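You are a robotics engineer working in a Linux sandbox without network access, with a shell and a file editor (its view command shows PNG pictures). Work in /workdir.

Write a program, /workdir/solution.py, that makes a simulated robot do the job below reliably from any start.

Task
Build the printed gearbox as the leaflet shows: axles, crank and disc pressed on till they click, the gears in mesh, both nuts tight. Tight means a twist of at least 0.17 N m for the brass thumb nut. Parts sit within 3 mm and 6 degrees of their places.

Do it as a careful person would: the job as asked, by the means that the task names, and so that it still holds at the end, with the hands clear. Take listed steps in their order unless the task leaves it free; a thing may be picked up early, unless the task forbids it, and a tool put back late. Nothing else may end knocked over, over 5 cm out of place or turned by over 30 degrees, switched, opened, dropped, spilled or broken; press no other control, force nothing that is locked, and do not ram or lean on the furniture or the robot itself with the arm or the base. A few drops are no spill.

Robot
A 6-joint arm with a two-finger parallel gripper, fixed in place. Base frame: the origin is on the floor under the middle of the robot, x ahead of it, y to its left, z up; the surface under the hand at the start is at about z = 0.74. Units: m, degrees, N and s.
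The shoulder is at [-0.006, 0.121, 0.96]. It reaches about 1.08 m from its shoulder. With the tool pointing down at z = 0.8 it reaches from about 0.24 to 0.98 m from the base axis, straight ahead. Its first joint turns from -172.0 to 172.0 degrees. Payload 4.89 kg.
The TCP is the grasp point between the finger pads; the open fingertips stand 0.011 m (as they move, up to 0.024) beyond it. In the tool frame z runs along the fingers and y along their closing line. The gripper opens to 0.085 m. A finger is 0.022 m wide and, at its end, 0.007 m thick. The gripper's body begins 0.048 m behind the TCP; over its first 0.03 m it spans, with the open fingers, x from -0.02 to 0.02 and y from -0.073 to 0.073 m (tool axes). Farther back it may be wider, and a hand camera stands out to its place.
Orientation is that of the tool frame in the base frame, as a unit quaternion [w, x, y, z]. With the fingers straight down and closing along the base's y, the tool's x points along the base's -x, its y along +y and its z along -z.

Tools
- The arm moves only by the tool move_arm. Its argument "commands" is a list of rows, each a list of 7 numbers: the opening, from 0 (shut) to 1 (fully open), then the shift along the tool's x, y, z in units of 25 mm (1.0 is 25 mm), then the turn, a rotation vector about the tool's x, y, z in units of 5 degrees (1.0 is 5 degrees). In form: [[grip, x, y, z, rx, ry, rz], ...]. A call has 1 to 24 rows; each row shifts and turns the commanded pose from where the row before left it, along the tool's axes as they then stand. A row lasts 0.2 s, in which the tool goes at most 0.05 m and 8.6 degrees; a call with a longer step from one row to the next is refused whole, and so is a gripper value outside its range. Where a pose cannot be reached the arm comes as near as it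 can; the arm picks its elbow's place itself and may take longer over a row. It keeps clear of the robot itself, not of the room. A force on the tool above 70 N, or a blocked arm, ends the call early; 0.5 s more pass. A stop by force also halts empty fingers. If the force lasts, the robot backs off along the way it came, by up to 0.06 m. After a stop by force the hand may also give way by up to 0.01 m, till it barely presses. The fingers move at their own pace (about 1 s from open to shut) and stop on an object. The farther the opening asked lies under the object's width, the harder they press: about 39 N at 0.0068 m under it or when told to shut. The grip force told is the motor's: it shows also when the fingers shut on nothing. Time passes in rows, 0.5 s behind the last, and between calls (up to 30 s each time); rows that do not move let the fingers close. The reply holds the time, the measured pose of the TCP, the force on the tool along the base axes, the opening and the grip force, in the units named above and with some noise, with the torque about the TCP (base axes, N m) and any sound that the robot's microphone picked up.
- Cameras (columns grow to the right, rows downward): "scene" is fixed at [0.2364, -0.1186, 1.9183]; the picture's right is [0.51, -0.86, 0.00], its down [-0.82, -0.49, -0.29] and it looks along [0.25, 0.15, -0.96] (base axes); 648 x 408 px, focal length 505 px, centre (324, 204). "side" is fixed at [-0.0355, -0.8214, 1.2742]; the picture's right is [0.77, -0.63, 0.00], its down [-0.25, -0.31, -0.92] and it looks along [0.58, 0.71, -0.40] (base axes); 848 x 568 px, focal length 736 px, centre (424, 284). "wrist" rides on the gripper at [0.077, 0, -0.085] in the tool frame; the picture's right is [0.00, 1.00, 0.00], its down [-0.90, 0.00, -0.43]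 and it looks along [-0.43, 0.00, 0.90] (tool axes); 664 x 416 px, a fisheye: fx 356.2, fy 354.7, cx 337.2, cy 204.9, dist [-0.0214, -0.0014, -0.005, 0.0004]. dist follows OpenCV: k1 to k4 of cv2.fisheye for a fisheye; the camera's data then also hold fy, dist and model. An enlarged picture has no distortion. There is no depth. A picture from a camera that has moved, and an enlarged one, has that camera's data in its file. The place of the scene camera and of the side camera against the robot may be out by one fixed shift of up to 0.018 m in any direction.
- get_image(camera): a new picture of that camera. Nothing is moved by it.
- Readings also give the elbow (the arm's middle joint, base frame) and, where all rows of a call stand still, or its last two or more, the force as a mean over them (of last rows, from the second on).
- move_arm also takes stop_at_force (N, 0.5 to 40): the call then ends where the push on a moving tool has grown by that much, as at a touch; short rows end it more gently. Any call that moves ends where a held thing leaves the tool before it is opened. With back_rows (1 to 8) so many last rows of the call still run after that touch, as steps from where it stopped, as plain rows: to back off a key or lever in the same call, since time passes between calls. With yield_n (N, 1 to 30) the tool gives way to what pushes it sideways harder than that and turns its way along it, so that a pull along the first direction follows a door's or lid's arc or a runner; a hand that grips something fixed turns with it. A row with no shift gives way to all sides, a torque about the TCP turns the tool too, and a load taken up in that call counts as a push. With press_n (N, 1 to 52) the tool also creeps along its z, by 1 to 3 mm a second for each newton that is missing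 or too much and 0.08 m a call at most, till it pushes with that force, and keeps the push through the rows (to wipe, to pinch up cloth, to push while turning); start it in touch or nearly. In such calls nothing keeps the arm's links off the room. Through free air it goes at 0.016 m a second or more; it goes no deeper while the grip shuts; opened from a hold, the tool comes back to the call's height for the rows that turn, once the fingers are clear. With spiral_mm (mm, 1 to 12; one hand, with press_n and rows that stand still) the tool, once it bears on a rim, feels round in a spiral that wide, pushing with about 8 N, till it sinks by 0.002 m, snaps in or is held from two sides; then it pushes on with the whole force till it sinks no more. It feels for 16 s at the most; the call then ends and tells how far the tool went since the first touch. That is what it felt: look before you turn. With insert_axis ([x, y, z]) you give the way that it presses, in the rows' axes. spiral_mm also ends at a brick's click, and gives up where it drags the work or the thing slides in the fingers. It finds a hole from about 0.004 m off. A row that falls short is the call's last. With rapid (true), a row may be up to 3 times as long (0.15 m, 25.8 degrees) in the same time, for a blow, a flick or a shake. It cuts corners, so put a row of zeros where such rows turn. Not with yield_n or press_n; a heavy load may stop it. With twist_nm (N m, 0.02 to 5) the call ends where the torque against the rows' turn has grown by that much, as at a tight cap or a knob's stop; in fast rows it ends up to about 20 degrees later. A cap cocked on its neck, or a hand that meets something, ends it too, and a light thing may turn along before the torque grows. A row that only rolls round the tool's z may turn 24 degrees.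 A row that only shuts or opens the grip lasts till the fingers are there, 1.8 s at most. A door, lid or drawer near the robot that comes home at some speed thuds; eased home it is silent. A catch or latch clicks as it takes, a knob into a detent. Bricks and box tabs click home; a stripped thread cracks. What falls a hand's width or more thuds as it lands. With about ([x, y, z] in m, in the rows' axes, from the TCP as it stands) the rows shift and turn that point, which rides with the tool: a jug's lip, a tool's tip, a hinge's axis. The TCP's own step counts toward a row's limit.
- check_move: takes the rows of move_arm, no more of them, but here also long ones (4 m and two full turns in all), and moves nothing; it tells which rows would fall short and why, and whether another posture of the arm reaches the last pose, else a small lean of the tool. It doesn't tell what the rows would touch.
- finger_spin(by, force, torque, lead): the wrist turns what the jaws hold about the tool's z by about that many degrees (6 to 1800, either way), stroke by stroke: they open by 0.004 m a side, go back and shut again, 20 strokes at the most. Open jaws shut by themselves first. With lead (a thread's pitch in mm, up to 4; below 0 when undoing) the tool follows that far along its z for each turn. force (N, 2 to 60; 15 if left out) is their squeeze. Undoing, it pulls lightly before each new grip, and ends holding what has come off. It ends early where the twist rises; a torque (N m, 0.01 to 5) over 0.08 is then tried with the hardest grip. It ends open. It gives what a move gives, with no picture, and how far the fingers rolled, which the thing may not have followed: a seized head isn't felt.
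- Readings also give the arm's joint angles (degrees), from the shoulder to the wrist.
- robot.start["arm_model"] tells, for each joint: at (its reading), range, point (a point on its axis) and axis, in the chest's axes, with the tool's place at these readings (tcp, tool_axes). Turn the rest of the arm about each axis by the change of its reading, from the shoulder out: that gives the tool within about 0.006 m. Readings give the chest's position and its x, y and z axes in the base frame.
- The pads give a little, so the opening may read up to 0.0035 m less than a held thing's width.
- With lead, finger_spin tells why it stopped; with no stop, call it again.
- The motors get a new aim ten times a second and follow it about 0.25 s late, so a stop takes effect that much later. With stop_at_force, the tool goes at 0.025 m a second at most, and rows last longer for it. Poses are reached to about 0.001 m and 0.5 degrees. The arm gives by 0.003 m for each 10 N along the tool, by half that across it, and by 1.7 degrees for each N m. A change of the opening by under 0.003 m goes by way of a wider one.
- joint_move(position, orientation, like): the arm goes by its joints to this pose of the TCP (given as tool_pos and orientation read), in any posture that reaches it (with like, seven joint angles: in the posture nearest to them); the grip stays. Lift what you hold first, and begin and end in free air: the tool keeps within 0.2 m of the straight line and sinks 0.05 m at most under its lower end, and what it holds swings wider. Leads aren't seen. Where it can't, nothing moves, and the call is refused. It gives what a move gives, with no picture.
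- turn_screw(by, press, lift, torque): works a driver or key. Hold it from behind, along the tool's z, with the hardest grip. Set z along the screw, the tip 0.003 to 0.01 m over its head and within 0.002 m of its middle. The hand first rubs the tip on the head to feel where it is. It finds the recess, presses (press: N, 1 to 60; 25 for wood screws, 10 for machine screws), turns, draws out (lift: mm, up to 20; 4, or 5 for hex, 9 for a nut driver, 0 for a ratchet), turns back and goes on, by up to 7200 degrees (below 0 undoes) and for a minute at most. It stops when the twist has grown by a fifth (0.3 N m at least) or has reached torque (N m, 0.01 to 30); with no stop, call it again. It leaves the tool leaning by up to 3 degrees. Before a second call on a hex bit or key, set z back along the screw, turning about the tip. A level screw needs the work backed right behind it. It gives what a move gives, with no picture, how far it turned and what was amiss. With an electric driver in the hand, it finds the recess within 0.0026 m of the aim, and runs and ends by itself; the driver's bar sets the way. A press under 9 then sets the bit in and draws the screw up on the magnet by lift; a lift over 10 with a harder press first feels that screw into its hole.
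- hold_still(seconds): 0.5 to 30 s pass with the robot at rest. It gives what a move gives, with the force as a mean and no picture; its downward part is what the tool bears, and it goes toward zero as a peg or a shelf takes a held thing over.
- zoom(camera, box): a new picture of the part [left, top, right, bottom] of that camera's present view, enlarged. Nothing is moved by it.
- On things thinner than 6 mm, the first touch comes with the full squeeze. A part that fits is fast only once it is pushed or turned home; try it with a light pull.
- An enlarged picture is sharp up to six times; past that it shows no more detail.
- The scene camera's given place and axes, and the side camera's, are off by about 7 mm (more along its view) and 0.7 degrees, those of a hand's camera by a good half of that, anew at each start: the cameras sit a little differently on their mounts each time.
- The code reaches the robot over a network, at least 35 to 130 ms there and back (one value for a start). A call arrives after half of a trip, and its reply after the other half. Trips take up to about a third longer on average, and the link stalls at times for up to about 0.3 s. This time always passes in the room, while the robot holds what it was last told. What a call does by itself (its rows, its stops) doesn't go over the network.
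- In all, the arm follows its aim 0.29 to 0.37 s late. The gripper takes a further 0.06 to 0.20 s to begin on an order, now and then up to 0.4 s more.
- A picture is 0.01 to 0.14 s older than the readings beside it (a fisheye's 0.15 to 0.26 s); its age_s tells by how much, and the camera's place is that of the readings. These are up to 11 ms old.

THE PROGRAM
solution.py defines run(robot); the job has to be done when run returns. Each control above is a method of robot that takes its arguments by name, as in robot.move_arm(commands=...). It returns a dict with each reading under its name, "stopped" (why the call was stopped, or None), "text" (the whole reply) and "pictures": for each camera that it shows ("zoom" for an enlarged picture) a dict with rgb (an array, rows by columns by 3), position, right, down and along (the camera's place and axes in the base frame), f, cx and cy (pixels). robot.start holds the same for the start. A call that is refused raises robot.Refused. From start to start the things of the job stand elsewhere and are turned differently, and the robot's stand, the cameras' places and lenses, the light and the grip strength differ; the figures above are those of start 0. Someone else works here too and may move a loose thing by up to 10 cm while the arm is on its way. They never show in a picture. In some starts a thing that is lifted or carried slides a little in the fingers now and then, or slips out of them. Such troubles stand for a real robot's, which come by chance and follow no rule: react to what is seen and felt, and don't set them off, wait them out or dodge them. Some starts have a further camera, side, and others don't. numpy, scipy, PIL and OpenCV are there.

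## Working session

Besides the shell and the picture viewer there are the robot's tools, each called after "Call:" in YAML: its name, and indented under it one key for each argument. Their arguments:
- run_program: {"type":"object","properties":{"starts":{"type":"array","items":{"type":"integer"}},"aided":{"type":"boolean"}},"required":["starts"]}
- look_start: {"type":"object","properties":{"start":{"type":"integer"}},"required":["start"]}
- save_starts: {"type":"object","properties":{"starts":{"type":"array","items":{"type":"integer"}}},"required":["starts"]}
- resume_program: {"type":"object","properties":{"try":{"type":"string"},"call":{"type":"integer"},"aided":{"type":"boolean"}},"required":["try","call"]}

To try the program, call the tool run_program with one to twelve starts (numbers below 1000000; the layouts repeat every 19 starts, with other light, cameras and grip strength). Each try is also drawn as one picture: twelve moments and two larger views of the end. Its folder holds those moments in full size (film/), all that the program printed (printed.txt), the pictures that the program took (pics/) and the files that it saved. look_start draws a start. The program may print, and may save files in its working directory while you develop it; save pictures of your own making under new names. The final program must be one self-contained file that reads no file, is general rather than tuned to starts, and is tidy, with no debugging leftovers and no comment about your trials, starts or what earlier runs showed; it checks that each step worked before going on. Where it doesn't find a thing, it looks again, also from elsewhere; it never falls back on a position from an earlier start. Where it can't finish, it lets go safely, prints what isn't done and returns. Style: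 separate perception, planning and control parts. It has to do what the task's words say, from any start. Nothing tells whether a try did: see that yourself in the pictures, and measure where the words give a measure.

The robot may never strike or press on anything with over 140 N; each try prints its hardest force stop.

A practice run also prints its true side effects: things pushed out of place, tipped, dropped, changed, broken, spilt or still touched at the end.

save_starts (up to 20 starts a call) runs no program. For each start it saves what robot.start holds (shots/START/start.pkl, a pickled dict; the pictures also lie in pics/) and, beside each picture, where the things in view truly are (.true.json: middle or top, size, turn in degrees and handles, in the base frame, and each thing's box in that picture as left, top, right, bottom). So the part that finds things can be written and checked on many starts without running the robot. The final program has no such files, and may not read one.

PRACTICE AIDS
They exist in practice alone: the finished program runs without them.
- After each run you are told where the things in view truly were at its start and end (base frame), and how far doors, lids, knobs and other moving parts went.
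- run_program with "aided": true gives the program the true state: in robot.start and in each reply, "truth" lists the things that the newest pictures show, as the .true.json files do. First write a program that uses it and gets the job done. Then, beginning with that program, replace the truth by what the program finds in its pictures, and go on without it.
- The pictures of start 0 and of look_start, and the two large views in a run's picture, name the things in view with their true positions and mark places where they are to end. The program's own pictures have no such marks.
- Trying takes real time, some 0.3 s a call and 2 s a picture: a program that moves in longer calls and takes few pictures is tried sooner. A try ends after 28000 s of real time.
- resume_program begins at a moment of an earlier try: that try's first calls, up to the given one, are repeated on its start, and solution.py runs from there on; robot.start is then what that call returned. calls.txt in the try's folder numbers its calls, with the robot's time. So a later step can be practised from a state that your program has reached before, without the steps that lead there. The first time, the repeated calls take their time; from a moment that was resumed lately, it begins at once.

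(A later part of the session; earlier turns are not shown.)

```bash
cd /workdir && cat src/g_scout.py src/b_models.py
```

```text
SURVEY = [(-0.36, 0.67), (-0.12, 0.67), (0.12, 0.67), (0.02, 0.26), (-0.12, 0.26), (-0.36, 0.26),
          (-0.36, -0.15), (-0.12, -0.15), (0.12, -0.15)]
#              aside, distance, turn, pitch, roll, bearing
CALIBRATION = [(0, 0.27, 0, -15, 0, 25), (0, 0.27, 0, 30, 0, 20), (0, 0.2, 0, 0, 0, 15), (0.12, 0.33, 0, 0, 0, 15),
               (-0.12, 0.33, 0, 0, 0, 15), (0, 0.27, 80, 15, 20, 15), (0, 0.22, 140, 0, 0, 15),
               (0, 0.27, -80, 15, -20, 15), (0, 0.36, -130, 10, 0, 15)]


class Scout:
    """Takes the hand about the bench, and keeps up with what stands where."""

    def __init__(self, arm):
        self.arm = arm
        self.bench = Bench(self.glimpse())
        self.planner = Planner(arm.kinematics, self.bench)

    def glimpse(self):
        """The bench's frame from any camera; the arm swings aside till one of them shows it."""
        arm, pictures = self.arm, self.arm.robot.start["pictures"]
        for swing in (0, -45, 45, -90, 90, None):
            for picture in pictures.values():
                pose = find_bench(View(picture), TABLE)
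                if pose is not None:
                    return pose
            if swing is not None:
                arm.move(frame(direction(swing) * 0.5 + UP * (TABLE + 0.42), axes=hand_axes(swing)), still=2)
                pictures = {name: arm.robot.get_image(camera=name)["pictures"][name] for name in pictures}
        raise Impasse("no camera shows the bridge bar")

    def outward(self, point):
        return heading(point - self.arm.kinematics.origin)

    def travel(self, goals, space=None):
        """Goes to the first of the goals that the arm can get to by a clear way, and tells whether there was one."""
        arm, space = self.arm, space or self.planner.space()
        for goal in islice(goals, 10):
            route = space.route(arm.aim, goal, arm.gap, arm.held)
            if route is not None and not arm.follow(route, still=2):
                raise Mishap("the hand was stopped on its way")
            if route is not None and length(arm.pose[:3, 3] - goal[:3, 3]) < 8 * MM:
                return True
        return False

    def masked(self, view, *things):
        """The view behind some things and the part in the hand."""
        return view.behind([*things, self.arm.load] if self.arm.held else things)

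    def scan(self, wishes, distance, bearing, *doubtful):
        """Whole pictures of some points, each from about a given side."""
        space = self.planner.space(*doubtful)
        return [self.masked(self.arm.view()) for target, yaw in wishes
                if self.travel(space.viewpoints(target, distance, yaw, bearing), space)]

    def survey(self, *doubtful, turn=0):
        bench = self.bench.pose
        return self.scan([(apply(bench, (x, y, 0)), heading(bench[:3, 0]) + turn) for x, y in SURVEY], 0.37, 15, *doubtful)

    def scan_around(self, point, turns=(0, 70, -70), distance=0.33, bearing=15):
        return self.scan([(point, self.outward(point) + turn) for turn in turns], distance, bearing)

    def explore(self):
        """Finds the fixtures, the base, the error of the camera's mount and the parts."""
        bench = self.bench
        for turn in (0, 40, -40):
            doubtful = [bench.leaflet.at(shifted(bench.leaflet.pose, bench.pose[:3, :3] @ (-0.02, y, 0))) for y in (-0.11, 0.09)]
            with suppress(Mishap):
                views = self.survey(*doubtful, turn=turn)
                bench.find_fixtures(views)
                if self.calibrate(find_base(views, bench)):
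                    break
        else:
            raise Impasse("the base was not found")
        for view in views:
            view.remount(self.arm.mount)
        bench.find_fixtures(views)
        for fit in sorted(bench.resting_parts(views), key=lambda fit: 0.15 * bool(fit.tip) - fit.match):
            if bench.missing[fit.model]:
                bench.loose.append(fit)
        if bench.missing:
            with suppress(Mishap):
                self.seek(bench.base.position)

    def calibrate(self, base):
        """Finds the camera's mount from pictures of the base, and tells whether they agree."""
        bench, deck, views = self.bench, base.position + UP * DECK * MM, []
        space, yaw = Space(self.arm.kinematics, bench.table + 0.075, [bench.leaflet]), self.outward(deck)
        for aside, distance, turn, *lean in CALIBRATION:
            pose = space.lookout(deck + direction(yaw + 90) * aside, distance, yaw + turn, *lean)
            if space.free(pose) and self.travel([pose], space):
                views.append(self.arm.view(deck, 0.13))
        if len(views) < 4:
            return False
        mount, base = calibrate(views, base)
        if base.match > 0.6:
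            self.arm.mount, bench.base, bench.pose[2, 3] = mount, base, base.position[2]
        return base.match > 0.6

    def seek(self, near):
        """Looks for the missing parts around a point, then closer and from more sides, then all over the bench."""
        bench, spot = self.bench, self.bench.support(near)
        for look in (lambda: self.scan_around(spot), lambda: self.scan_around(spot, (-135, -45, 45, 135), 0.25, 35),
                     self.survey, lambda: self.survey(turn=60), lambda: self.survey(turn=-60)):
            views = look()
            bench.drop_absent(views)
            for find in (bench.resting_parts, bench.stray_parts):
                for fit in find(views)[:4]:
                    part = self.examine(fit) if bench.missing[fit.model] else None
                    bench.loose += bench.new_among([part] if part else [])
                if not bench.missing:
                    return

    def close_up(self, part, turn):
        """An enlarged picture of a part with nothing before it, if there is a place from which to take one."""
        space = self.planner.space(part, without=part)
        others = [thing for thing in space.things if thing is not part]
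        if not self.travel(space.viewpoints(part.middle, 0.2, self.outward(part.middle) + turn, 20, others), space):
            return []
        view = self.arm.view(part.middle, max(part.model.radius, part.model.height / 2) + 0.025)
        return [view.behind(thing for thing in others if thing.distance(part.middle)[0] < 0.15)]

    def examine(self, part):
        """A part as it looks from close by, or None if it does not show there."""
        views, fit = [], Thing(part.model, part.pose)
        for turn in (0, 70, -70):
            views += self.close_up(part, turn)
            if views and self.bench.bears(part):
                tips = {part.tip} if part.model is AXLE else {part.tip, 0}
                fit = max((fit_part(views, part.model, tip, part.footing) for tip in tips), key=lambda fit: fit.match)
                if fit.match < 0.15:
                    return None
                if fit.match > 0.65 and (len(views) > 1 or not fit.tip):
                    return fit
        if len(views) > 1:
            other = self.bench.fit_anyhow(views, part.model, part.middle, part)
            fit = other if other.match > fit.match + 0.07 else fit
        return fit if fit.match > LIKELY else None

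    def revisit(self, part):
        """A loose part as it is now, or None if it has gone; a neighbour that has gone is looked for at once."""
        bench, fit = self.bench, self.examine(part)
        bench.loose.remove(part)
        if fit is None:
            return None
        gone = bench.drop_absent([self.arm.view().behind([fit])])
        bench.loose.append(fit)
        if gone:
            self.seek(gone[0])
        return fit if fit in bench.loose else None

    def seek_base(self):
        bench = self.bench
        base = find_base(self.scan_around(bench.base.position), bench)
        bench.base = base.at(frame(np.r_[base.position[:2], bench.table], bench.base.yaw + wrap(base.yaw - bench.base.yaw, 180)))

    def on_pin(self, step):
        """The part of a step on its pin, or None if it does not show there from any of three sides."""
        bench, place, fits = self.bench, apply(self.bench.base.pose, step.place), []
        for turn in (None, 90, -90):
            if turn is not None:
                self.travel(self.planner.space().viewpoints(place, 0.22, bench.base.yaw + turn, 30))
            view = self.arm.view(place, 0.09)
            bench.follow_base(view.behind([Thing(step.model, bench.base.pose @ frame(step.place))]))
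            fits.append(fit_on_pin(view.behind(bench.fixed), step.model, bench.base, step.place, (step.entry - step.seat) * MM))
            if fits[-1].match > 0.55 and (turn is not None or fits[-1].position[2] < place[2] + SEATED):
                break
        return max((fit for fit in fits if fit.match > LIKELY), key=lambda fit: fit.match, default=None)


# ======================================================================== the parts and the fixtures (mm)

def bore(radius, height):
    return [(cylinder(radius), height, 1), (cylinder(radius), 0, -1)]


def sleeve(name, colour, height, hole):
    return Model(name, colour, [cylinder(9, 0, height, bevels=(0.5, 0.5))], bore(hole, height), tips=(90,))


def double_gear(colour):
    faces = [(cylinder(9.7), 18, 1), (cylinder(23.4), 9, 1), (cylinder(23.4), 0, -1)]
    return Model(f"{colour} gear", colour, [Cog(26, 0, 9), Cog(12, 9, 18)], bore(4.3, 18) + faces, 180, (147, 180))


def gear_with_tube(name, colour, teeth, wheel, height, tip):
    solids = [Cog(teeth, 0, wheel), cylinder(8.9, wheel, height, bevels=(0, 0.9))]
    return Model(name, colour, solids, bore(4.2, height), 360 / teeth, (tip,))


PITCH, STUD, DECK = 38.8, 104.2, 22
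AXLE_X = [(k - 1.5) * PITCH for k in range(4)]

BASE = Model("base", "black",
             [block(119, 39.5, 0, 8), block(116, 33, 8, DECK)]
             + [cylinder(3, DECK, 90, (x, 0), bevels=(0, 1)) for x in (-STUD, STUD)],
             [(cylinder(4.2, centre=(x, 0)), DECK, 1) for x in AXLE_X] + [(block(30, 5.5, centre=(-75, -26)), DECK, 1)], 360)
AXLE = Model("axle", "steel", [cylinder(4, 0, 70, bevels=(1.4, 1.4))], bore(2.8, 70), tips=(90,))
SHORT = sleeve("short spacer", "white", 9, 4.4)
MEDIUM = sleeve("medium spacer", "yellow", 18, 4.4)
LONG = sleeve("long spacer", "purple", 27, 4.4)
PILLAR = sleeve("pillar", "black", 46, 3.5)
NUT = Model("thumb nut", "yellow", [cylinder(12.3, 0, 11.5)], bore(3.4, 11.5), tips=(90,))
PINION = gear_with_tube("pinion", "orange", 12, 18, 66, 96)
BLUE, GREEN = double_gear("blue"), double_gear("green")
RED = gear_with_tube("output gear", "red", 26, 9, 39, 122)
BAR = Model("bridge bar", "teal", [block(116, 15, 0, 8)],
            [(cylinder(radius, centre=(side * x, 0)), z, facing) for x, radius in ((STUD, 3.75), (58.2, 9.75), (19.4, 4.65))
             for side in (-1, 1) for z, facing in ((8, 1), (0, -1))], 180)
CRANK = Model("crank", "orange", [cylinder(13, 0, 15), block(28.4, 7.7, 15, 21, (4.8, 0)), cylinder(7.7, 15, 21, (33.2, 0)),
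                                  cylinder(6, 21, 40, (33.2, 0), bevels=(0, 1.3))], [], 360)
DISC = Model("disc", "red", [cylinder(13, 0, 15), cylinder(26, 15, 24)], tips=(49, 180))
REVERSIBLE = (AXLE, SHORT, MEDIUM, LONG, PILLAR, NUT, BAR)
TURNING = (PINION, BLUE, GREEN, RED, CRANK)
PARTS = (BAR, RED, DISC, PINION, CRANK, BLUE, GREEN, LONG, MEDIUM, NUT, SHORT, PILLAR, AXLE)


def tray(name, *fittings):
    rims = [block(2.5, 144, 6, 11, (x, 0)) for x in (-107, 107)] + [block(109.5, 2.5, 6, 11, (0, y)) for y in (-141.5, 141.5)]
    return Model(name, "grey", [block(109.5, 144, 0, 6), *rims, *fittings], period=360)


AXLE_TRAY = tray("axle tray", block(11, 105, 6, 21.5, (68, 0)), *(cylinder(3, 6, 18, (0, y)) for y in (50, 100)))
BAR_TRAY = tray("bar tray", *(block(20, 4, 6, 18, (85, y)) for y in (-81, 81)))
LEAFLET = Model("leaflet", "cream", [block(151, 213, -3, 0, (151, 0))], [(block(24, 74.5, centre=(46, -122.5)), 0, 1)], 360)
LEANING_BACK = frame(axes=rotation((0, -60, 0)))
BAR_REST = 12 * MM    # the height of the blocks on which the bar lies in its tray
RACK_PLACES = [(68, y, 6) for y in (-90, -30, 30, 90)]


# ======================================================================== the hand (mm, tool frame)

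WIDEST = 85 * MM


def fingertip(gap):
    """How far beyond the TCP the fingertips stand at an opening."""
    link = 57.15 * MM
    return 24 * MM - link + np.sqrt(link ** 2 - (gap / 2 - 6 * MM) ** 2)


@lru_cache(maxsize=None)
def hand_model(gap_mm):
    inner, tip = gap_mm / 2, fingertip(gap_mm * MM) / MM
    solids = [block(20, 45, -90, -62), cylinder(42, -190, -85)]
    for side in (-1, 1):
        for half_x, near, far, low, high in ((11, inner, inner + 7, tip - 38, tip),
                                             (8, inner + 7, inner + 13, tip - 38, tip - 6),
                                             (20, inner + 1, inner + 16, tip - 60, tip - 38),
                                             (14, inner + 16, inner + 32, tip - 60, tip - 43),
                                             (20, min(inner, inner / 2 + 4), max(inner + 32, 62), -95, tip - 58)):
            solids.append(block(half_x, (far - near) / 2, low, high, (0, side * (near + far) / 2)))
    return Model("hand", "black", solids)


HOUSING = Model("camera and its bracket", "black", [block(20, 20, -122, -78, (82, 0)), block(16, 8, -135, -105, (52, 0)),
                                                    block(14, 26, -135, -88, (-50, 0)), cylinder(46, -200, -150)])
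```

```bash
cd /workdir && cat src/d_find.py
```

```text
def silhouette(view, thing):
    mask = np.zeros(view.rgb.shape[:2], np.uint8)
    for solid in thing.model.solids:
        cv2.fillConvexPoly(mask, cv2.convexHull(view.project(apply(thing.pose, solid.shell)).round().astype(np.int32)), 1)
    return mask


def sheen(view, rod):
    """How much more a rod's stripes of light change at both of its ends than along it; None if it does not show."""
    runs = np.arange(-8 * MM, rod.model.height + 9 * MM, 2 * MM)
    line, across = apply(rod.pose, runs[:, None] * UP), np.cross(rod.pose[:3, 2], rod.middle - view.eye)
    inside = (abs(runs - rod.model.height / 2) < rod.model.height / 2 - 3 * MM) & view.shows(line)
    if inside.sum() < 8:
        return None
    points = line[:, None] + np.linspace(-1, 1, 9)[:, None] * across / length(across) * rod.model.radius
    stripes = view.sample(view.features, view.project(points))[..., 0]
    change = length(stripes - np.median(stripes[inside], axis=0)) / 3
    return min(change[:3].mean(), change[-3:].mean()) - change[inside].mean()


def colouring(views, thing):
    """How well (0 to 1) a thing shows with its outline filled by its colour, or by its sheen if it is of steel."""
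    if thing.model is AXLE:
        return np.clip(np.mean([one for one in (sheen(view, thing) for view in views) if one is not None] or 0) / 0.12, 0, 1)
    weights = {"white": 1.5, "pale": 1.5} if thing.model is SHORT else {thing.model.colour: 1.67}
    return max(min(1.0, sum(cv2.mean(view.colours[colour].view(np.uint8), silhouette(view, thing))[0] * weight
                            for colour, weight in weights.items()))
               * min(1.0, view.shows(thing.cloud[::3]).mean() / 0.7) for view in views)


def best_views(views, point, count=3):
    """The views that show a point, the sharpest first."""
    return sorted((view for view in views if view.shows(point[None])[0]), key=lambda view: view.pixel(point))[:count]


def find_bench(view, table):
    """The bench's frame, told by the bridge bar: x points away from the robot. None if the bar does not show whole."""
    for pixels in view.patches(BAR.colour):
        points = view.at_height(pixels, table + 0.025)[:, :2]
        (x, y), sides, angle = cv2.minAreaRect(points.astype(np.float32))
        if 0.21 < max(sides) < 0.26 and 0.02 < min(sides) < 0.06:
            yaw = angle + 90 * (sides[0] > sides[1])
            return frame((x, y, table), heading((x, y)) + wrap(yaw - heading((x, y)), 180))
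    return None


def find_fixture(views, guess, reach, rise=0):
    """A large thing within reach of where it is expected, and up to some millimetres higher or lower."""
    near = sorted(views, key=lambda view: length(view.eye - guess.middle))[:4]
    for turns, reach, step in ((range(-8, 9, 2), reach, 4 * MM), (np.arange(-3, 3.1, 0.5), 12 * MM, 1.5 * MM)):
        trials = [guess.at(turned(guess.pose, UP * turn, guess.position)) for turn in turns]
        guess = search(near, trials, grid(reach, step), step)
    return refine(near, guess, (2, 2, rise, 0, 0, 1), (2 + rise) * MM)


def brightness(views, points):
    """The brightness of each point in the views that show it; the nearest of them count most."""
    flat = points.reshape(-1, 3)
    levels = [view.sample(view.features, view.project(points))[..., 0].ravel() for view in views]
    weights = [view.shows(flat) / length(flat - view.eye) ** 10 for view in views]
    levels = np.ma.average(np.ma.array(levels, mask=np.equal(weights, 0)), axis=0, weights=weights)
    return levels.filled(np.ma.median(levels)).reshape(points.shape[:2])


def find_base(views, bench):
    """The base is an oblong that is darker than all around it, the trays aside. Its ends are not told apart."""
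    cell, views = 5 * MM, [view.behind([bench.leaflet]) for view in views]
    xs, ys = (np.arange(low, high, cell) for low, high in BENCH_TOP)
    points = apply(bench.pose, np.stack(np.meshgrid(xs, ys, [DECK * MM]), -1)[:, :, 0])
    plan = brightness(views, points).astype(np.float32)
    for tray in bench.trays:
        plan[tray.model.box.distance(apply(inverse(tray.pose), points)) < 0.01] = np.median(plan)
    window = np.stack(np.meshgrid(*[np.arange(-28, 29) * cell] * 2, [0]), -1)[:, :, 0]
    areas = [block(112, 28), *(block(116, 9, centre=(0, y)) for y in (-46, 46)), *(block(8, 33, centre=(x, 0)) for x in (-128, 128))]
    yaws, responses = np.arange(0, 180, 4), []
    for yaw in yaws:
        strips = [area.distance(apply(frame(yaw=-yaw), window)) < 0 for area in areas]
        deck, *around = (cv2.filter2D(plan, -1, strip / strip.sum(), borderType=cv2.BORDER_REPLICATE) for strip in strips)
        responses.append((2 * np.minimum(*around[:2]) + np.minimum(*around[2:])) / 3 - deck)
    responses, fits = np.array(responses), []
    for _ in range(8):
        turn, row, column = np.unravel_index(responses.argmax(), responses.shape)
        place = points[row, column]
        responses[:, length(points - place) < 0.08] = 0
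        guess = Thing(BASE, frame(place - UP * DECK * MM, heading(bench.pose[:3, 0]) + yaws[turn]))
        fits.append(find_fixture(views, guess, 0.02, rise=4))
    return max(fits, key=lambda fit: fit.match)


def resting(model, tip, yaw, point):
    """A part tipped and turned so, lying or standing with its bulk over a point of a surface."""
    axes = rotation(UP * yaw) @ rotation((0, tip, 0))
    cloud = model.cloud @ axes.T
    return Thing(model, frame(point - np.r_[cloud[:, :2].mean(0), cloud[:, 2].min()], axes=axes))


def find_spin(views, thing):
    """A toothed part turned about its axis till its teeth meet those in the pictures."""
    trials = [thing.at(thing.pose @ frame(yaw=turn)) for turn in np.arange(0, thing.model.period, 1.5)]
    return search(views, trials, np.zeros((1, 3)), 0.3 * MM)


def fit_part(views, model, tip, point):
    """The best fit of a part that rests near a point."""
    toothed = isinstance(model.solids[0], Cog)
    step = 1.5 * MM if model.radius < 0.03 else 3 * MM
    if tip % 180 == 0 and (toothed or not model.period):
        yaws = (0, 3.5, 7, 10.5) if toothed else (0,)
    else:
        yaws = np.arange(0, 360, np.degrees(2.5 * step / max(model.radius, model.height / 2)))
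    trials = [resting(model, tip, yaw, point) for yaw in yaws]
    part = search(views, trials, grid(10 * MM + model.radius / 4, step), step)
    freedom = (2, 2, 0, 0, 0, 5 if len(yaws) > 1 else 0)
    part = refine(views, part, freedom)
    if toothed and part.match > 0.25:
        part = refine(views, find_spin(views[:2], part), freedom, MM)
    if model is not AXLE or tip:
        part.match *= colouring(views, part)
    if model is SHORT and tip:    # it seldom stays on its rim, and any bright edge looks much like that
        part.match *= 0.7
    return part


def unexplained(view, model):
    """For each pixel: 1 where the part's colour shows and no known part explains it, below 0 where it is missing."""
    merit = np.where(view.colours[model.colour], 1, -1).astype(np.float32)
    for thing in view.blockers:
        if thing.model in PARTS and (thing.middle - view.eye) @ view.pose[:3, 2] > 0.03:
            covered = silhouette(view, thing) > 0
            merit[covered] = 0 if thing.model.colour == model.colour else np.maximum(merit[covered], -0.3)
    return merit


def fit_freely(views, part):
    """A part fitted to the edges near it, free to shift and turn every way."""
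    for reach in (3 * MM, 1.5 * MM):
        part = find_spin(views, part) if isinstance(part.model.solids[0], Cog) else part
        part = refine(views, part, (2, 2, 2, 6, 6, 6), reach)
    part.match *= colouring(views, part)
    return part


def fit_anyhow(views, model, point, floor):
    """A part near a point, whichever way it lies: its outline is fitted to its colour, and then its edges."""
    merits = [unexplained(view, model) * view.pixel(point) ** 2 / model.radius ** 2 for view in views]

    def moved(numbers, part):
        return part.at(shifted(turned(part.pose, numbers[3:] * 15, part.middle), numbers[:3] * 6 * MM))

    def misfit(part):
        masks = [silhouette(view, part) for view in views]
        sunk = max(0.0, floor - min(apply(part.pose, solid.shell)[:, 2].min() for solid in model.solids))
        return sunk / (4 * MM) - sum(cv2.mean(merit, mask)[0] * cv2.countNonZero(mask) for merit, mask in zip(merits, masks))

    turns = Rotation.random(600 if model in (BAR, CRANK) else 150, random_state=0).as_matrix()
    starts = [Thing(model, frame(point - axes @ model.cloud.mean(0), axes=axes)) for axes in turns]
    fits = []
    for start in sorted(starts, key=misfit)[:6]:
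        part = moved(minimize(lambda numbers: misfit(moved(numbers, start)), np.zeros(6), method="Nelder-Mead",
                              options={"initial_simplex": np.eye(7, 6), "maxfev": 220}).x, start)
        fits += [fit_freely(views, trial) for trial in (part, part.reversed()) if model not in REVERSIBLE or tilt(trial.pose) <= 90]
    return max(fits, key=lambda fit: fit.match)


def refit(views, part, reach=3 * MM):
    """A resting part fitted anew, close to where it was."""
    spin = 5 if part.model.period or tilt(part.pose) > 15 else 0
    return refine(views, search(views, [part], grid(reach, 0.7 * MM), 0.7 * MM), (2, 2, 0, 0, 0, spin))


def fit_in_hand(view, part, tool, way, reach, pivot=None):
    """A held part that may have slid along a direction and, if a pivot is given, swung about it between the pads."""
    across, fit, swung = tool[:3, 1], slide(view, [part], way, -reach, reach), False
    if pivot is not None:
        trials = [part.at(turned(part.pose, across * swing, pivot)) for swing in range(-30, 31, 2)]
        other = slide(view, trials, way, -reach, reach)
        swung = other.match > 1.3 * fit.match
        fit = other if swung else fit
    fit = refine([view], fit, (0.3, 1, 0, 0, swung, 0), MM, np.array([way, across, np.cross(way, across)]).T)
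    return refine([view], fit, (0, 0.3, 0, 0, 0, 3), MM, tool[:3, :3]) if part.model.period else fit


def fit_on_pin(view, model, base, place, span):
    """A part on its pin, anywhere from its place up to `span` higher."""
    turns = (0,) if model is BAR else np.arange(0, model.period or 1, 1.5 if model.period < 360 else 3)
    part = slide(view, [Thing(model, base.pose @ frame(place, turn)) for turn in turns], UP, -2 * MM, span)
    return refine([view], part, (0.15, 0.15, 1, 0, 0, 3 * bool(model.period)), 1.5 * MM)


def clear(thing, other):
    """Whether two things can both be where they were fitted."""
    apart = length(other.middle - thing.middle)
    return apart > 0.2 or apart > 7 * MM and other.distance(thing.cloud).min() > -1.5 * MM


def clusters(points, width):
    """The middles of the groups that the points form, the largest group first."""
    points, middles = np.reshape(points, (-1, 3)), []
    while len(points):
        near = length(points[:, None] - points) < width
        group = near[near.sum(1).argmax()]
        middles.append(points[group].mean(0))
        points = points[~group]
    return middles


def blots(view, model, level):
    """The middle pixels of the patches that have the colour of a part, and about its size if they lie at a level."""
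    size = 2 * model.radius * max(model.height, min(model.radius, 0.03))
    for pixels in view.patches(model.colour) + (view.patches("black") if model is SHORT else []):
        point = view.at_height(pixels.mean(0), level)
        if 0.15 < len(pixels) * view.pixel(point) ** 2 / size < 4 and length(point - view.eye) < 0.55:
            yield pixels.mean(0)


def distinct(fits):
    """The best of the fits, without those that claim the room of a better one."""
    kept = []
    for fit in sorted(fits, key=lambda fit: -fit.match):
        if all(clear(fit, other) for other in kept):
            kept.append(fit)
    return kept


class Bench:
    """What stands where: the fixtures, the base with the parts fitted to it, and the loose parts."""

    def __init__(self, pose):
        self.pose, self.trays, self.base, self.fitted, self.loose = pose, [], None, [], []
        self.leaflet = Thing(LEAFLET, pose @ frame((0.095, 0.28, 0)) @ LEANING_BACK)
        self.mistaken = []    # fits where the fingers then found nothing

    @property
    def table(self):
        return self.pose[2, 3]

    @property
    def assembly(self):
        return [part.at(self.base.pose @ part.pose) for part in self.fitted]

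    @property
    def framework(self):
        """The base and those fitted parts that do not turn, as one thing."""
        parts = [part for part in self.fitted if part.model not in TURNING]
        solids = [solid.moved(part.position) for part in parts for solid in part.model.solids]
        marks = [(solid.moved(part.position), z + part.position[2] / MM, side) for part in parts for solid, z, side in part.model.marks]
        return Thing(Model("frame", "black", BASE.solids + solids, BASE.marks + marks, 360), self.base.pose)

    @property
    def missing(self):
        """How many of each kind of part are neither fitted nor known to lie about."""
        return Counter(step.model for step in STEPS[len(self.fitted):]) - Counter(part.model for part in self.loose)

    @property
    def fixed(self):
        return [self.leaflet, *self.trays, *[self.base] * (self.base is not None), *self.assembly]

    def find_fixtures(self, views):
        self.leaflet = find_fixture(views, Thing(LEAFLET, self.pose @ frame((0.095, 0.28, 0)) @ LEANING_BACK), 0.13)
        self.trays = [find_fixture(views, Thing(model, self.pose @ frame(place)), 0.06)
                      for model, place in ((AXLE_TRAY, (-0.082, 0.59, 0)), (BAR_TRAY, (-0.082, 0, 0)))]

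    def follow_base(self, view):
        """Fits the base anew, since it stands loose; tells whether the picture shows it."""
        wheels = view.behind(part for part in self.assembly if part.model in TURNING)
        work = refine([wheels], self.framework, (1, 1, 0, 0, 0, 0.5))
        if work.match < 0.55:
            trials = [work.at(work.pose @ frame(yaw=turn)) for turn in np.arange(-4, 4.1, 0.5)]
            other = refine([wheels], search([wheels], trials, grid(12 * MM, MM), MM), (1, 1, 0, 0, 0, 0.5))
            work = other if other.match > work.match + 0.1 else work
        if work.match > 0.4:
            self.base = refine([view.behind(self.assembly)], self.base.at(work.pose), (0.3, 0.3, 0, 0, 0, 0.2), MM)
        return work.match > 0.4

    def support(self, point):
        """The point of the table, a tray or the base's deck that lies under a point."""
        floors = [(tray, tray.model.solids[0]) for tray in self.trays] + [(self.base, BASE.solids[1])]
        heights = [floor.high for thing, floor in floors if floor.distance(apply(inverse(thing.pose), point)) < 0]
        return np.r_[point[:2], self.table + max(heights, default=0.0)]

    def bears(self, part):
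        """Whether a part rests plainly on the ground, or the bar on its blocks."""
        rise = part.footing[2] - self.support(part.footing)[2]
        return abs(tilt(part.pose) - part.tip) < 1 and min(abs(rise), abs(rise - BAR_REST)) < 0.5 * MM

    def holds(self, point):
        low, high = np.array(BENCH_TOP).T
        local = apply(inverse(self.pose), point)[:2]
        return (local > low).all() and (local < high).all()

    def spots(self, views, model, tip):
        """Points at which a resting part may be, those seen most often first."""
        found, height = [], resting(model, tip, 0, np.zeros(3)).cloud[:, 2].mean()
        for view in views:
            for pixel in blots(view, model, self.table + height):
                point = view.at_height(pixel, self.support(view.at_height(pixel, self.table + height))[2] + height)
                if self.holds(point) and view.shows(point[None])[0]:
                    found.append(point)
        return clusters(found, 8 * MM + model.radius / 4)

    def crossings(self, views, model):
        """Points at any height at which two views show a part's colour, and no known thing explains it."""
        levels, width = self.table + np.arange(4, 110, 2)[:, None] * MM, 5 * MM + model.radius / 4
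        rays = [(view, view.at_height(pixel, levels)) for view in views for pixel in blots(view, model, self.table + 0.03)]
        found = []
        for (view, ray), (other, other_ray) in combinations(rays, 2):
            gaps = length(ray - other_ray)
            if view is not other and gaps.min() < width:
                found.append((ray + other_ray)[gaps.argmin()] / 2)
        return [point for point in clusters(found, 2 * width) if self.holds(point) and self.leaflet.distance(point)[0] > 8 * MM
                and all(thing.distance(point)[0] > MM for thing in self.fixed + self.loose)]

    def racked_axles(self, views):
        for place in RACK_PLACES:
            axle = Thing(AXLE, self.trays[0].pose @ frame(np.array(place) * MM))
            near = best_views(views, apply(axle.pose, UP * AXLE.height))
            if near:
                yield refine(near, search(near, [axle], grid(4 * MM, MM), MM), (1, 1, 0, 0, 0, 0))

    def can_stay(self, part):
        """Whether a part would bear on something, without sticking in the leaflet, the base or a tray."""
        cloud = part.cloud
        fixtures = min(thing.distance(cloud).min() for thing in (self.base, *self.trays))
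        borne = min(fixtures, part.footing[2] - self.table, *(other.distance(cloud).min() for other in self.assembly + self.loose))
        return fixtures > -3.5 * MM and borne < 6 * MM and self.leaflet.distance(part.middle)[0] > 4 * MM

    def has_room(self, fit):
        """Whether no known part is in a fit's way; a good fit may sit cocked on another kind of part, or have nudged it."""
        return all(clear(fit, part) for part in self.assembly + self.loose if fit.match < GOOD or part.model is fit.model)

    def new_among(self, fits):
        """The likely fits that leave room for each other and for all known things, the best first."""
        return distinct(fit for fit in fits if fit.match > LIKELY and self.has_room(fit)
                        and (fit.model is AXLE and not fit.tip or self.can_stay(fit))
                        and not any(fit.model is other.model and length(fit.middle - other.middle) < 5 * MM for other in self.mistaken))

    def resting_parts(self, views):
        """Fits for the missing parts, as they stand or lie; the search for a kind ends when enough of it are sure."""
        views, missing = [view.behind(self.fixed) for view in views], self.missing
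        fits = list(self.racked_axles(views) if missing[AXLE] else ())
        models, sure = [model for model in PARTS if missing[model]], self.new_among(fit for fit in fits if fit.match > SURE)
        ways = [(model, 0) for model in models if model is not AXLE] + [(model, tip) for model in models for tip in model.tips]
        for model, tip in ways:
            for point in self.spots(views, model, tip):
                if sum(fit.model is model for fit in sure) >= missing[model]:
                    break
                around = [part for part in sure + self.loose if length(part.middle - point) < 0.1 + part.model.radius]
                near, ground = best_views([view.behind(around) for view in views], point), self.support(point)
                if near and all(part.distance(point)[0] > 3 * MM for part in around):
                    fits += [fit_part(near, model, tip, ground + UP * rise) for rise in ((0, BAR_REST) if model is BAR else (0,))]
                    if max(fit.match for fit in fits[-2:]) > SURE:
                        sure = self.new_among(fit for fit in fits if fit.match > SURE)
        return self.new_among(fits)

    def stray_parts(self, views):
        """Fits for the missing parts where they lean or lie on other things."""
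        views = [view.behind(self.fixed + self.loose) for view in views]
        return self.new_among(self.fit_anyhow(sorted(views, key=lambda view: length(view.eye - point))[:4], model, point)
                              for model in self.missing for point in self.crossings(views, model)[:8])

    def fit_anyhow(self, views, model, point, *guesses):
        """A part near a point in any pose; if it may as well be resting on the ground, it is taken to."""
        part = max([fit_anyhow(views, model, point, self.table), *(fit_freely(views, guess) for guess in guesses)],
                   key=lambda fit: fit.match)
        rests = fit_part(views, model, part.tip, self.support(part.footing))
        return rests if rests.match > part.match - 0.07 and (part.tip or model is not AXLE) and self.can_stay(rests) else part

    def forget(self, part):
        self.loose = [other for other in self.loose if length(other.middle - part.middle) > MM]

    def drop_absent(self, views):
        """Follows the loose parts that were nudged, forgets those that should show and do not, and tells where these were."""
        absent = []
        for part in self.loose:
            around = self.fixed + [other for other in self.loose if other is not part]
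            near = [view.behind(around) for view in views if length(view.eye - part.middle) < 0.4]
            near = [view for view in near if view.shows(part.cloud[::4]).mean() > 0.8]
            match = refit(near, part).match if near else 1.0
            nudged = fit_part(near, part.model, part.tip, part.footing) if match < 0.5 and self.bears(part) else None
            if nudged is not None and nudged.match > SURE:
                part.pose = nudged.pose
            elif match < 0.22:
                absent.append(part)
        self.loose = [part for part in self.loose if part not in absent]
        return [part.middle for part in absent]
```

```bash
cd /workdir && cat src/c_view.py; cat t80.py; cat rp.py
```

```text
# ======================================================================== perception

CAMERA_ON_TOOL = frame((0.0768, 0, -0.0844), axes=np.array([[0, -0.9026, -0.4305], [1, 0, 0], [0, -0.4305, 0.9026]]))
TABLE = 0.74                                # its height, till the pictures tell it better
BENCH_TOP = ((-0.48, 0.33), (-0.33, 0.92))  # its extent along x and y of the bench frame
LIKELY, GOOD, SURE = 0.4, 0.6, 0.7          # grades of the match between a fit and the pictures
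HUES = {"red": (-15, 11), "orange": (11, 32), "yellow": (32, 70), "green": (100, 160), "teal": (170, 202),
        "blue": (203, 240), "purple": (245, 300)}


def mount_error(numbers):
    return frame(numbers[:3], axes=rotation(numbers[3:]))


class View:
    """A picture with its camera; `blockers` are things that may hide what is looked for."""

    def __init__(self, picture, mount=np.eye(4)):
        self.rgb = picture["rgb"]
        left, _, right = np.linalg.svd(np.array([picture["right"], picture["down"], picture["along"]], float).T)
        self.stated = frame(picture["position"], axes=left @ right)
        self.focal = np.array([picture["f"], picture.get("fy", picture["f"])])
        self.centre = np.array([picture["cx"], picture["cy"]]) - 0.5
        self.fisheye = picture.get("dist")
        self.size = np.array(self.rgb.shape[1::-1])
        self.blockers = []
        self.contrasts = {}
        self.remount(mount)

    def remount(self, mount):
        self.pose = self.stated @ mount
        self.eye = self.pose[:3, 3]

    def behind(self, things):
        """The same view with further blockers."""
        twin = copy(self)
        twin.blockers, twin.features = [*self.blockers, *things], self.features
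        return twin

    def bend(self, angle):
        square, (first, second, third, fourth) = angle * angle, self.fisheye
        return angle * (1 + square * (first + square * (second + square * (third + square * fourth))))

    def project(self, points):
        local = (points - self.eye) @ self.pose[:3, :3]
        if self.fisheye is None:
            scale = 1 / np.maximum(local[..., 2], 1e-4)
        else:
            across = np.sqrt(local[..., 0] ** 2 + local[..., 1] ** 2) + 1e-9
            scale = self.bend(np.minimum(np.arctan2(across, local[..., 2]), 1.5)) / across
        return local[..., :2] * scale[..., None] * self.focal + self.centre

    def at_height(self, pixels, z):
        """Where the rays through the pixels meet the level z."""
        flat = (np.asarray(pixels, float) - self.centre) / self.focal
        if self.fisheye is not None:
            bent = length(flat)[..., None] + 1e-9
            angles = np.linspace(0, 1.4, 200)
            flat = flat / bent * np.tan(np.interp(bent, self.bend(angles), angles))
        rays = np.concatenate([flat, np.ones_like(flat[..., :1])], -1) @ self.pose[:3, :3].T
        return self.eye + rays * (z - self.eye[2]) / np.minimum(rays[..., 2:], -1e-3)

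    def pixel(self, point):
        """The length that one pixel covers at a point."""
        return length(point - self.eye) / self.focal[0]

    def shows(self, points):
        """Which of the points lie in the picture with no blocker before them."""
        pixels = self.project(points)
        shown = ((pixels > 3) & (pixels < self.size - 4)).all(-1)
        for blocker in self.blockers:
            if shown.any():
                shown[shown] = ~blocker.hides(points[shown], self.eye)
        return shown

    def balanced(self):
        """The picture with its colour cast taken out."""
        image = cv2.GaussianBlur(self.rgb.astype(np.float32), (0, 0), 0.8)
        some = image[::6, ::6].reshape(-1, 3) + 1
        grey = some[(some.min(1) > 0.78 * some.max(1)) & (some.min(1) > 35)]
        cast = np.median(grey / grey.mean(1, keepdims=True), axis=0) if len(grey) > 50 else np.ones(3)
        return image / cast.astype(np.float32)

    @cached_property
    def features(self):
        """Brightness and two colour differences, all free of the exposure."""
        red, green, blue = cv2.split(self.balanced())
        level = (red + green + blue) / 3 + 20
        return cv2.merge([np.log(level), (red - green) / level, ((red + green) / 2 - blue) / level])

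    @cached_property
    def colours(self):
        """A mask for each colour; what has no hue is told by how it stands out from the grey around it."""
        hue, saturation, value = cv2.split(cv2.cvtColor(self.balanced() / 255, cv2.COLOR_RGB2HSV))
        vivid = (saturation > 0.22) & (value > 0.1)
        masks = {name: vivid & ((hue - first) % 360 < last - first) for name, (first, last) in HUES.items()}
        level, shrink = self.features[..., 0], 180 / self.focal[0]
        around = cv2.medianBlur((cv2.resize(level, None, fx=shrink, fy=shrink) * 40).astype(np.uint8), 31)
        lighter = level - cv2.resize(around.astype(np.float32) / 40, level.shape[::-1])
        plain = {"white": (lighter > 0.08) | (self.rgb.min(2) > 245), "pale": lighter > -0.04, "black": lighter < -0.2,
                 "steel": abs(lighter) > 0.12}
        return {**masks, **{name: mask & ~vivid for name, mask in plain.items()}}

    def patches(self, colour):
        """The pixels of each patch of a colour, both as it is and with its thin parts cut off."""
        found = []
        for width in (2, round(self.focal[0] / 50)):
            brush = cv2.getStructuringElement(cv2.MORPH_ELLIPSE, (width, width))
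            mask = cv2.morphologyEx(self.colours[colour].astype(np.uint8), cv2.MORPH_OPEN, brush)
            _, labels, boxes, _ = cv2.connectedComponentsWithStats(mask)
            found += [np.argwhere(labels[top:top + high, left:left + wide] == label)[:, ::-1] + (left, top)
                      for label, (left, top, wide, high, area) in enumerate(boxes) if label and area >= 20]
        return found

    def sample(self, image, pixels):
        if not pixels.size:
            return np.zeros((*pixels.shape[:2], 3))
        return cv2.remap(image, pixels.astype(np.float32), None, cv2.INTER_LINEAR, borderMode=cv2.BORDER_REPLICATE)

    def contrast(self, level):
        """Edge strength (0 to 255) in eight directions, in a picture reduced by 2 ** level."""
        if level not in self.contrasts:
            image = self.features
            for _ in range(level):
                image = cv2.pyrDown(image)
            across, down = cv2.Sobel(image, -1, 1, 0) / 4, cv2.Sobel(image, -1, 0, 1) / 4
            xx, xy, yy = (across * across).sum(2), (across * down).sum(2), (down * down).sum(2)
            strength = np.sqrt(xx + yy)
            strength *= 255 / (strength + 0.08)
            angle = np.arctan2(2 * xy, xx - yy)
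            self.contrasts[level] = np.stack([(strength * np.maximum(np.cos(angle - k * np.pi / 4), 0)).astype(np.uint8)
                                              for k in range(8)])
        return self.contrasts[level]

    def edges(self, thing):
        """The edges of a thing that show: points, their pixels, normals in the picture and weights."""
        points, tangents, weights = thing.model.edges(apply(inverse(thing.pose), self.eye))
        points, tangents = apply(thing.pose, points), tangents @ thing.pose[:3, :3].T
        shown = self.shows(points) & ~thing.hides(points, self.eye)
        points, pixels = points[shown], self.project(points[shown])
        along = self.project(points + tangents[shown] * 1e-4) - pixels
        normals = along[:, ::-1] * [1, -1] / (length(along)[:, None] + 1e-12)
        return points, pixels, normals, weights[shown]

    def nearest_edges(self, pixels, normals, reach):
        """For each pixel, the offset along its normal to the likeliest edge within reach, and its contrast."""
        steps = np.arange(-np.ceil(reach) - 1.5, np.ceil(reach) + 1.6, 0.5)
        profile = self.sample(self.features, pixels[:, None] + normals[:, None] * steps[:, None])
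        slope = length(profile[:, 4:] - profile[:, :-4])
        before, peak, after = slope[:, :-2], slope[:, 1:-1], slope[:, 2:]
        steps = steps[3:-3]
        merit = np.where((peak >= before) & (peak >= after), peak, 0)
        best = (merit / (merit + 0.15) * np.exp(-0.7 * (steps / reach) ** 2)).argmax(1)
        pick = np.arange(len(best)), best
        curve = np.minimum(before[pick] - 2 * peak[pick] + after[pick], -1e-6)
        return steps[best] + 0.25 * np.clip((before[pick] - after[pick]) / curve, -2, 2), merit[pick]


def certainty(contrast):
    return np.clip((contrast - 0.015) / 0.05, 0, 1)


def sweep(views, thing, offsets, step, way=None):
    """How well the thing's edges (with `way`, those across that direction) meet the pictures' at each offset."""
    total, weight = np.zeros(len(offsets)), 1e-9
    for view in views:
        points, pixels, normals, weights = view.edges(thing)
        if len(points) < 8:
            continue
        if way is not None:
            moves = view.project(points + way * 1e-4) - pixels
            weights = weights * ((moves * normals).sum(1) / length(moves)) ** 2
        some = np.unique(np.linspace(0, len(points) - 1, 80 if way is None else 240).astype(int))
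        level = int(np.clip(np.round(np.log2(step / view.pixel(points[len(points) // 2]) / 1.2)), 0, 4))
        contrast = view.contrast(level)
        planes = np.round(np.arctan2(normals[some, 1], normals[some, 0]) * 8 / np.pi).astype(int) % 8
        where = np.round(view.project(points[some] + offsets[:, None]) / 2 ** level).astype(int)
        columns, rows = where[..., 0].clip(0, contrast.shape[2] - 1), where[..., 1].clip(0, contrast.shape[1] - 1)
        total += contrast[planes, rows, columns] @ weights[some] * len(points) / len(some) / 255
        weight += weights.sum()
    return total / weight


def grid(reach, step, axes=((1, 0, 0), (0, 1, 0))):
    """Offsets that fill a disc in the plane of two axes."""
    run = np.arange(-np.ceil(reach / step), np.ceil(reach / step) + 0.5) * step
    flat = np.stack(np.meshgrid(run, run), -1).reshape(-1, 2)
    return flat[length(flat) <= reach + step / 2] @ np.array(axes, float)


def search(views, things, offsets, step):
    """The best of several trial poses, each shifted by all the offsets."""
    best = None
    for thing in things:
        scores = sweep(views, thing, offsets, step)
        if best is None or scores.max() > best.match:
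            best = Thing(thing.model, shifted(thing.pose, offsets[scores.argmax()]), scores.max())
    return best


def slide(view, things, way, low, high):
    """The best of several trial poses, each moved along a line; staying put has the benefit of the doubt."""
    runs = np.arange(low, high, 0.4 * MM)
    scores = np.array([sweep([view], thing, runs[:, None] * way, 0.2 * MM, way) for thing in things])
    scores *= np.where(abs(runs) < MM, 1.25, 1)
    best, run = np.unravel_index(scores.argmax(), scores.shape)
    return Thing(things[best].model, shifted(things[best].pose, runs[run] * way), scores.max())


def refine(views, thing, freedom, reach=2 * MM, axes=np.eye(3)):
    """Fits a thing to the edges near it. `freedom` gives the expected shift (mm) and turn about `axes`."""
    scale = np.array(freedom, float) * np.r_[[MM] * 3, [np.pi / 180] * 3]
    moved = np.zeros(6)
    for share in (1, 1, 0.6, 0.4, 0.25, 0.15, 0.15):
        rows, errors, weights, widths = [np.zeros((0, 6))], [[]], [[]], [[]]
        for view in views:
            points, pixels, normals, weight = view.edges(thing)
            if len(points) < 4:
                continue
            span = max(2.0, reach * share / view.pixel(thing.middle))
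            offset, contrast = view.nearest_edges(pixels, normals, span)
            pull = np.stack([((view.project(points + axis * 1e-5) - pixels) * normals).sum(1) for axis in axes.T], 1) * 1e5
            rows.append(np.hstack([pull, np.cross((points - thing.middle) @ axes, pull)]) * scale)
            errors.append(offset)
            weights.append(weight * certainty(contrast) * 0.3)
            widths.append(np.full(len(offset), span / 2.5))
        rows, errors, weights, widths = map(np.concatenate, (rows, errors, weights, widths))
        step = np.zeros(6)
        for _ in range(4):
            trust = weights / (1 + ((errors - rows @ step) / widths) ** 2) / widths ** 2
            step = np.linalg.solve(rows.T @ (rows * trust[:, None]) + np.eye(6), rows.T @ (errors * trust) - moved)
        moved += step
        step *= scale
        thing = thing.at(shifted(turned(thing.pose, axes @ np.degrees(step[3:]), thing.middle), axes @ step[:3]))
    thing.match = agreement(views, thing)
    return thing


def agreement(views, thing, slack=0.35 * MM):
    """The share of the thing's visible edges that the pictures show in their places."""
    met, total = 0.0, 3.0
    for view in views:
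        _, pixels, normals, weights = view.edges(thing)
        if len(pixels):
            span = max(1.2, slack / view.pixel(thing.middle))
            offset, contrast = view.nearest_edges(pixels, normals, span)
            _, lengthwise = view.nearest_edges(pixels, normals[:, ::-1] * [1, -1], 0.5)
            met += (weights * certainty(contrast) * (abs(offset) <= span) * (contrast > lengthwise)).sum()
            total += weights.sum()
    return met / total


def calibrate(views, base):
    """The error of the camera's mount, and the base with its label at the right end, from pictures of it from many sides."""
    def assume(numbers):
        for view in views:
            view.remount(mount_error(numbers[4:]))
        return base.at(frame(numbers[:3], numbers[3]))

    def misses(numbers):
        pose = assume(numbers).pose
        return np.concatenate([((view.project(apply(pose, points)) - pixels) * normals).sum(1) * weights
                               for view, (points, pixels, normals, weights) in zip(views, seen)]
                              + [numbers[4:7] / (5 * MM), numbers[7:] / 0.4])

    numbers = np.r_[base.position, base.yaw, np.zeros(6)]
    trials = [base.at(frame(base.position, base.yaw + turn)) for turn in (-1.5, 0, 1.5)]
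    for stage, reach in enumerate((1.5, 2, 1.5, 1, 0.6, 0.6)):
        common, seen = assume(numbers), []
        for view in views:
            guess = common
            if stage == 0:
                guess = refine([view], search([view], trials, grid(12 * MM, MM), MM), (2, 2, 6, 0, 0, 1))
            points, pixels, normals, weights = view.edges(guess)
            offsets, contrast = view.nearest_edges(pixels, normals, max(2.0, reach * MM / view.pixel(guess.middle)))
            seen.append((apply(inverse(guess.pose), points), pixels + normals * offsets[:, None], normals,
                         (weights > 0.5) * certainty(contrast)))
        numbers = least_squares(misses, numbers, loss="cauchy", f_scale=0.6 * reach,
                                x_scale=[MM] * 3 + [0.1] + [MM] * 3 + [0.1] * 3).x
    ends = [Thing(BASE, assume(numbers).pose @ frame(yaw=turn)) for turn in (0, 180)]
    for end in ends:
        end.match = agreement(views, end)
    return mount_error(numbers[4:]), max(ends, key=lambda end: end.match)
from rp import *
import time
for run,ns in (('020_start2',[252,253,254]),('020_start2',[255,256,257,258]),('020_start2',[249,250,251]),('019_start64',[258,259,260]),('019_start64',[264,265,266,267])):
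    views,B=replay(run,ns)
    print(run,ns,[m.name for m in B.missing])
    vs=[v.behind(B.fixed+B.loose) for v in views]
    for model in B.missing:
        for p in B.crossings(vs,model)[:8]:
            f=B.fit_anyhow(sorted(vs,key=lambda v:length(v.eye-p))[:4],model,p)
            print('  ',(p*1000).round(),lst([f]),[o.model.name for o in B.assembly+B.loose if not clear(f,o)],B.can_stay(f))
        step=STEPS[len(B.fitted)]; p=apply(B.base.pose,step.place+UP*(10*MM+model.height/2))
        t=time.time(); f=fit_anyhow(vs,model,p,B.table); print('   at pin',(p*1000).round(),lst([f]),time.time()-t)
from show import *
def replay(run, ns, at=None):
    """views ns of a run and the bench as known at picture `at`"""
    L=LOG(run); P=L['pics']; b=L['bench']; B=Bench(b['pose']); B.leaflet=Thing(LEAFLET,b['leaflet']); B.trays=[Thing(m,p) for m,p in zip((AXLE_TRAY,BAR_TRAY),b['trays'])]
    e=P[at] if at is not None else next(e for e in P[ns[-1]:] if e['blockers'])
    bl=e['blockers']; B.base=Thing(BASE,bl[3][1]); B.fitted=[Thing(MODELS[n],inverse(B.base.pose)@p) for n,p in bl[4:]]
    B.loose=[Thing(MODELS[n],p,m) for n,p,m in (e if at is not None else P[ns[-1]]).get('loose',[])]
    return [mk2(dict(P[n],mount=P[-1]['mount'])) for n in ns],B
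def lst(r): return '; '.join(f"{p.model.name} {(p.middle * 1000).round()} {p.match:.2f}" + (' t%d' % tilt(p.pose) if tilt(p.pose) > 5 else '') for p in r)
def kin(k): return Kinematics(pickle.load(open(f'shots/{k%19}/start.pkl','rb')))
```

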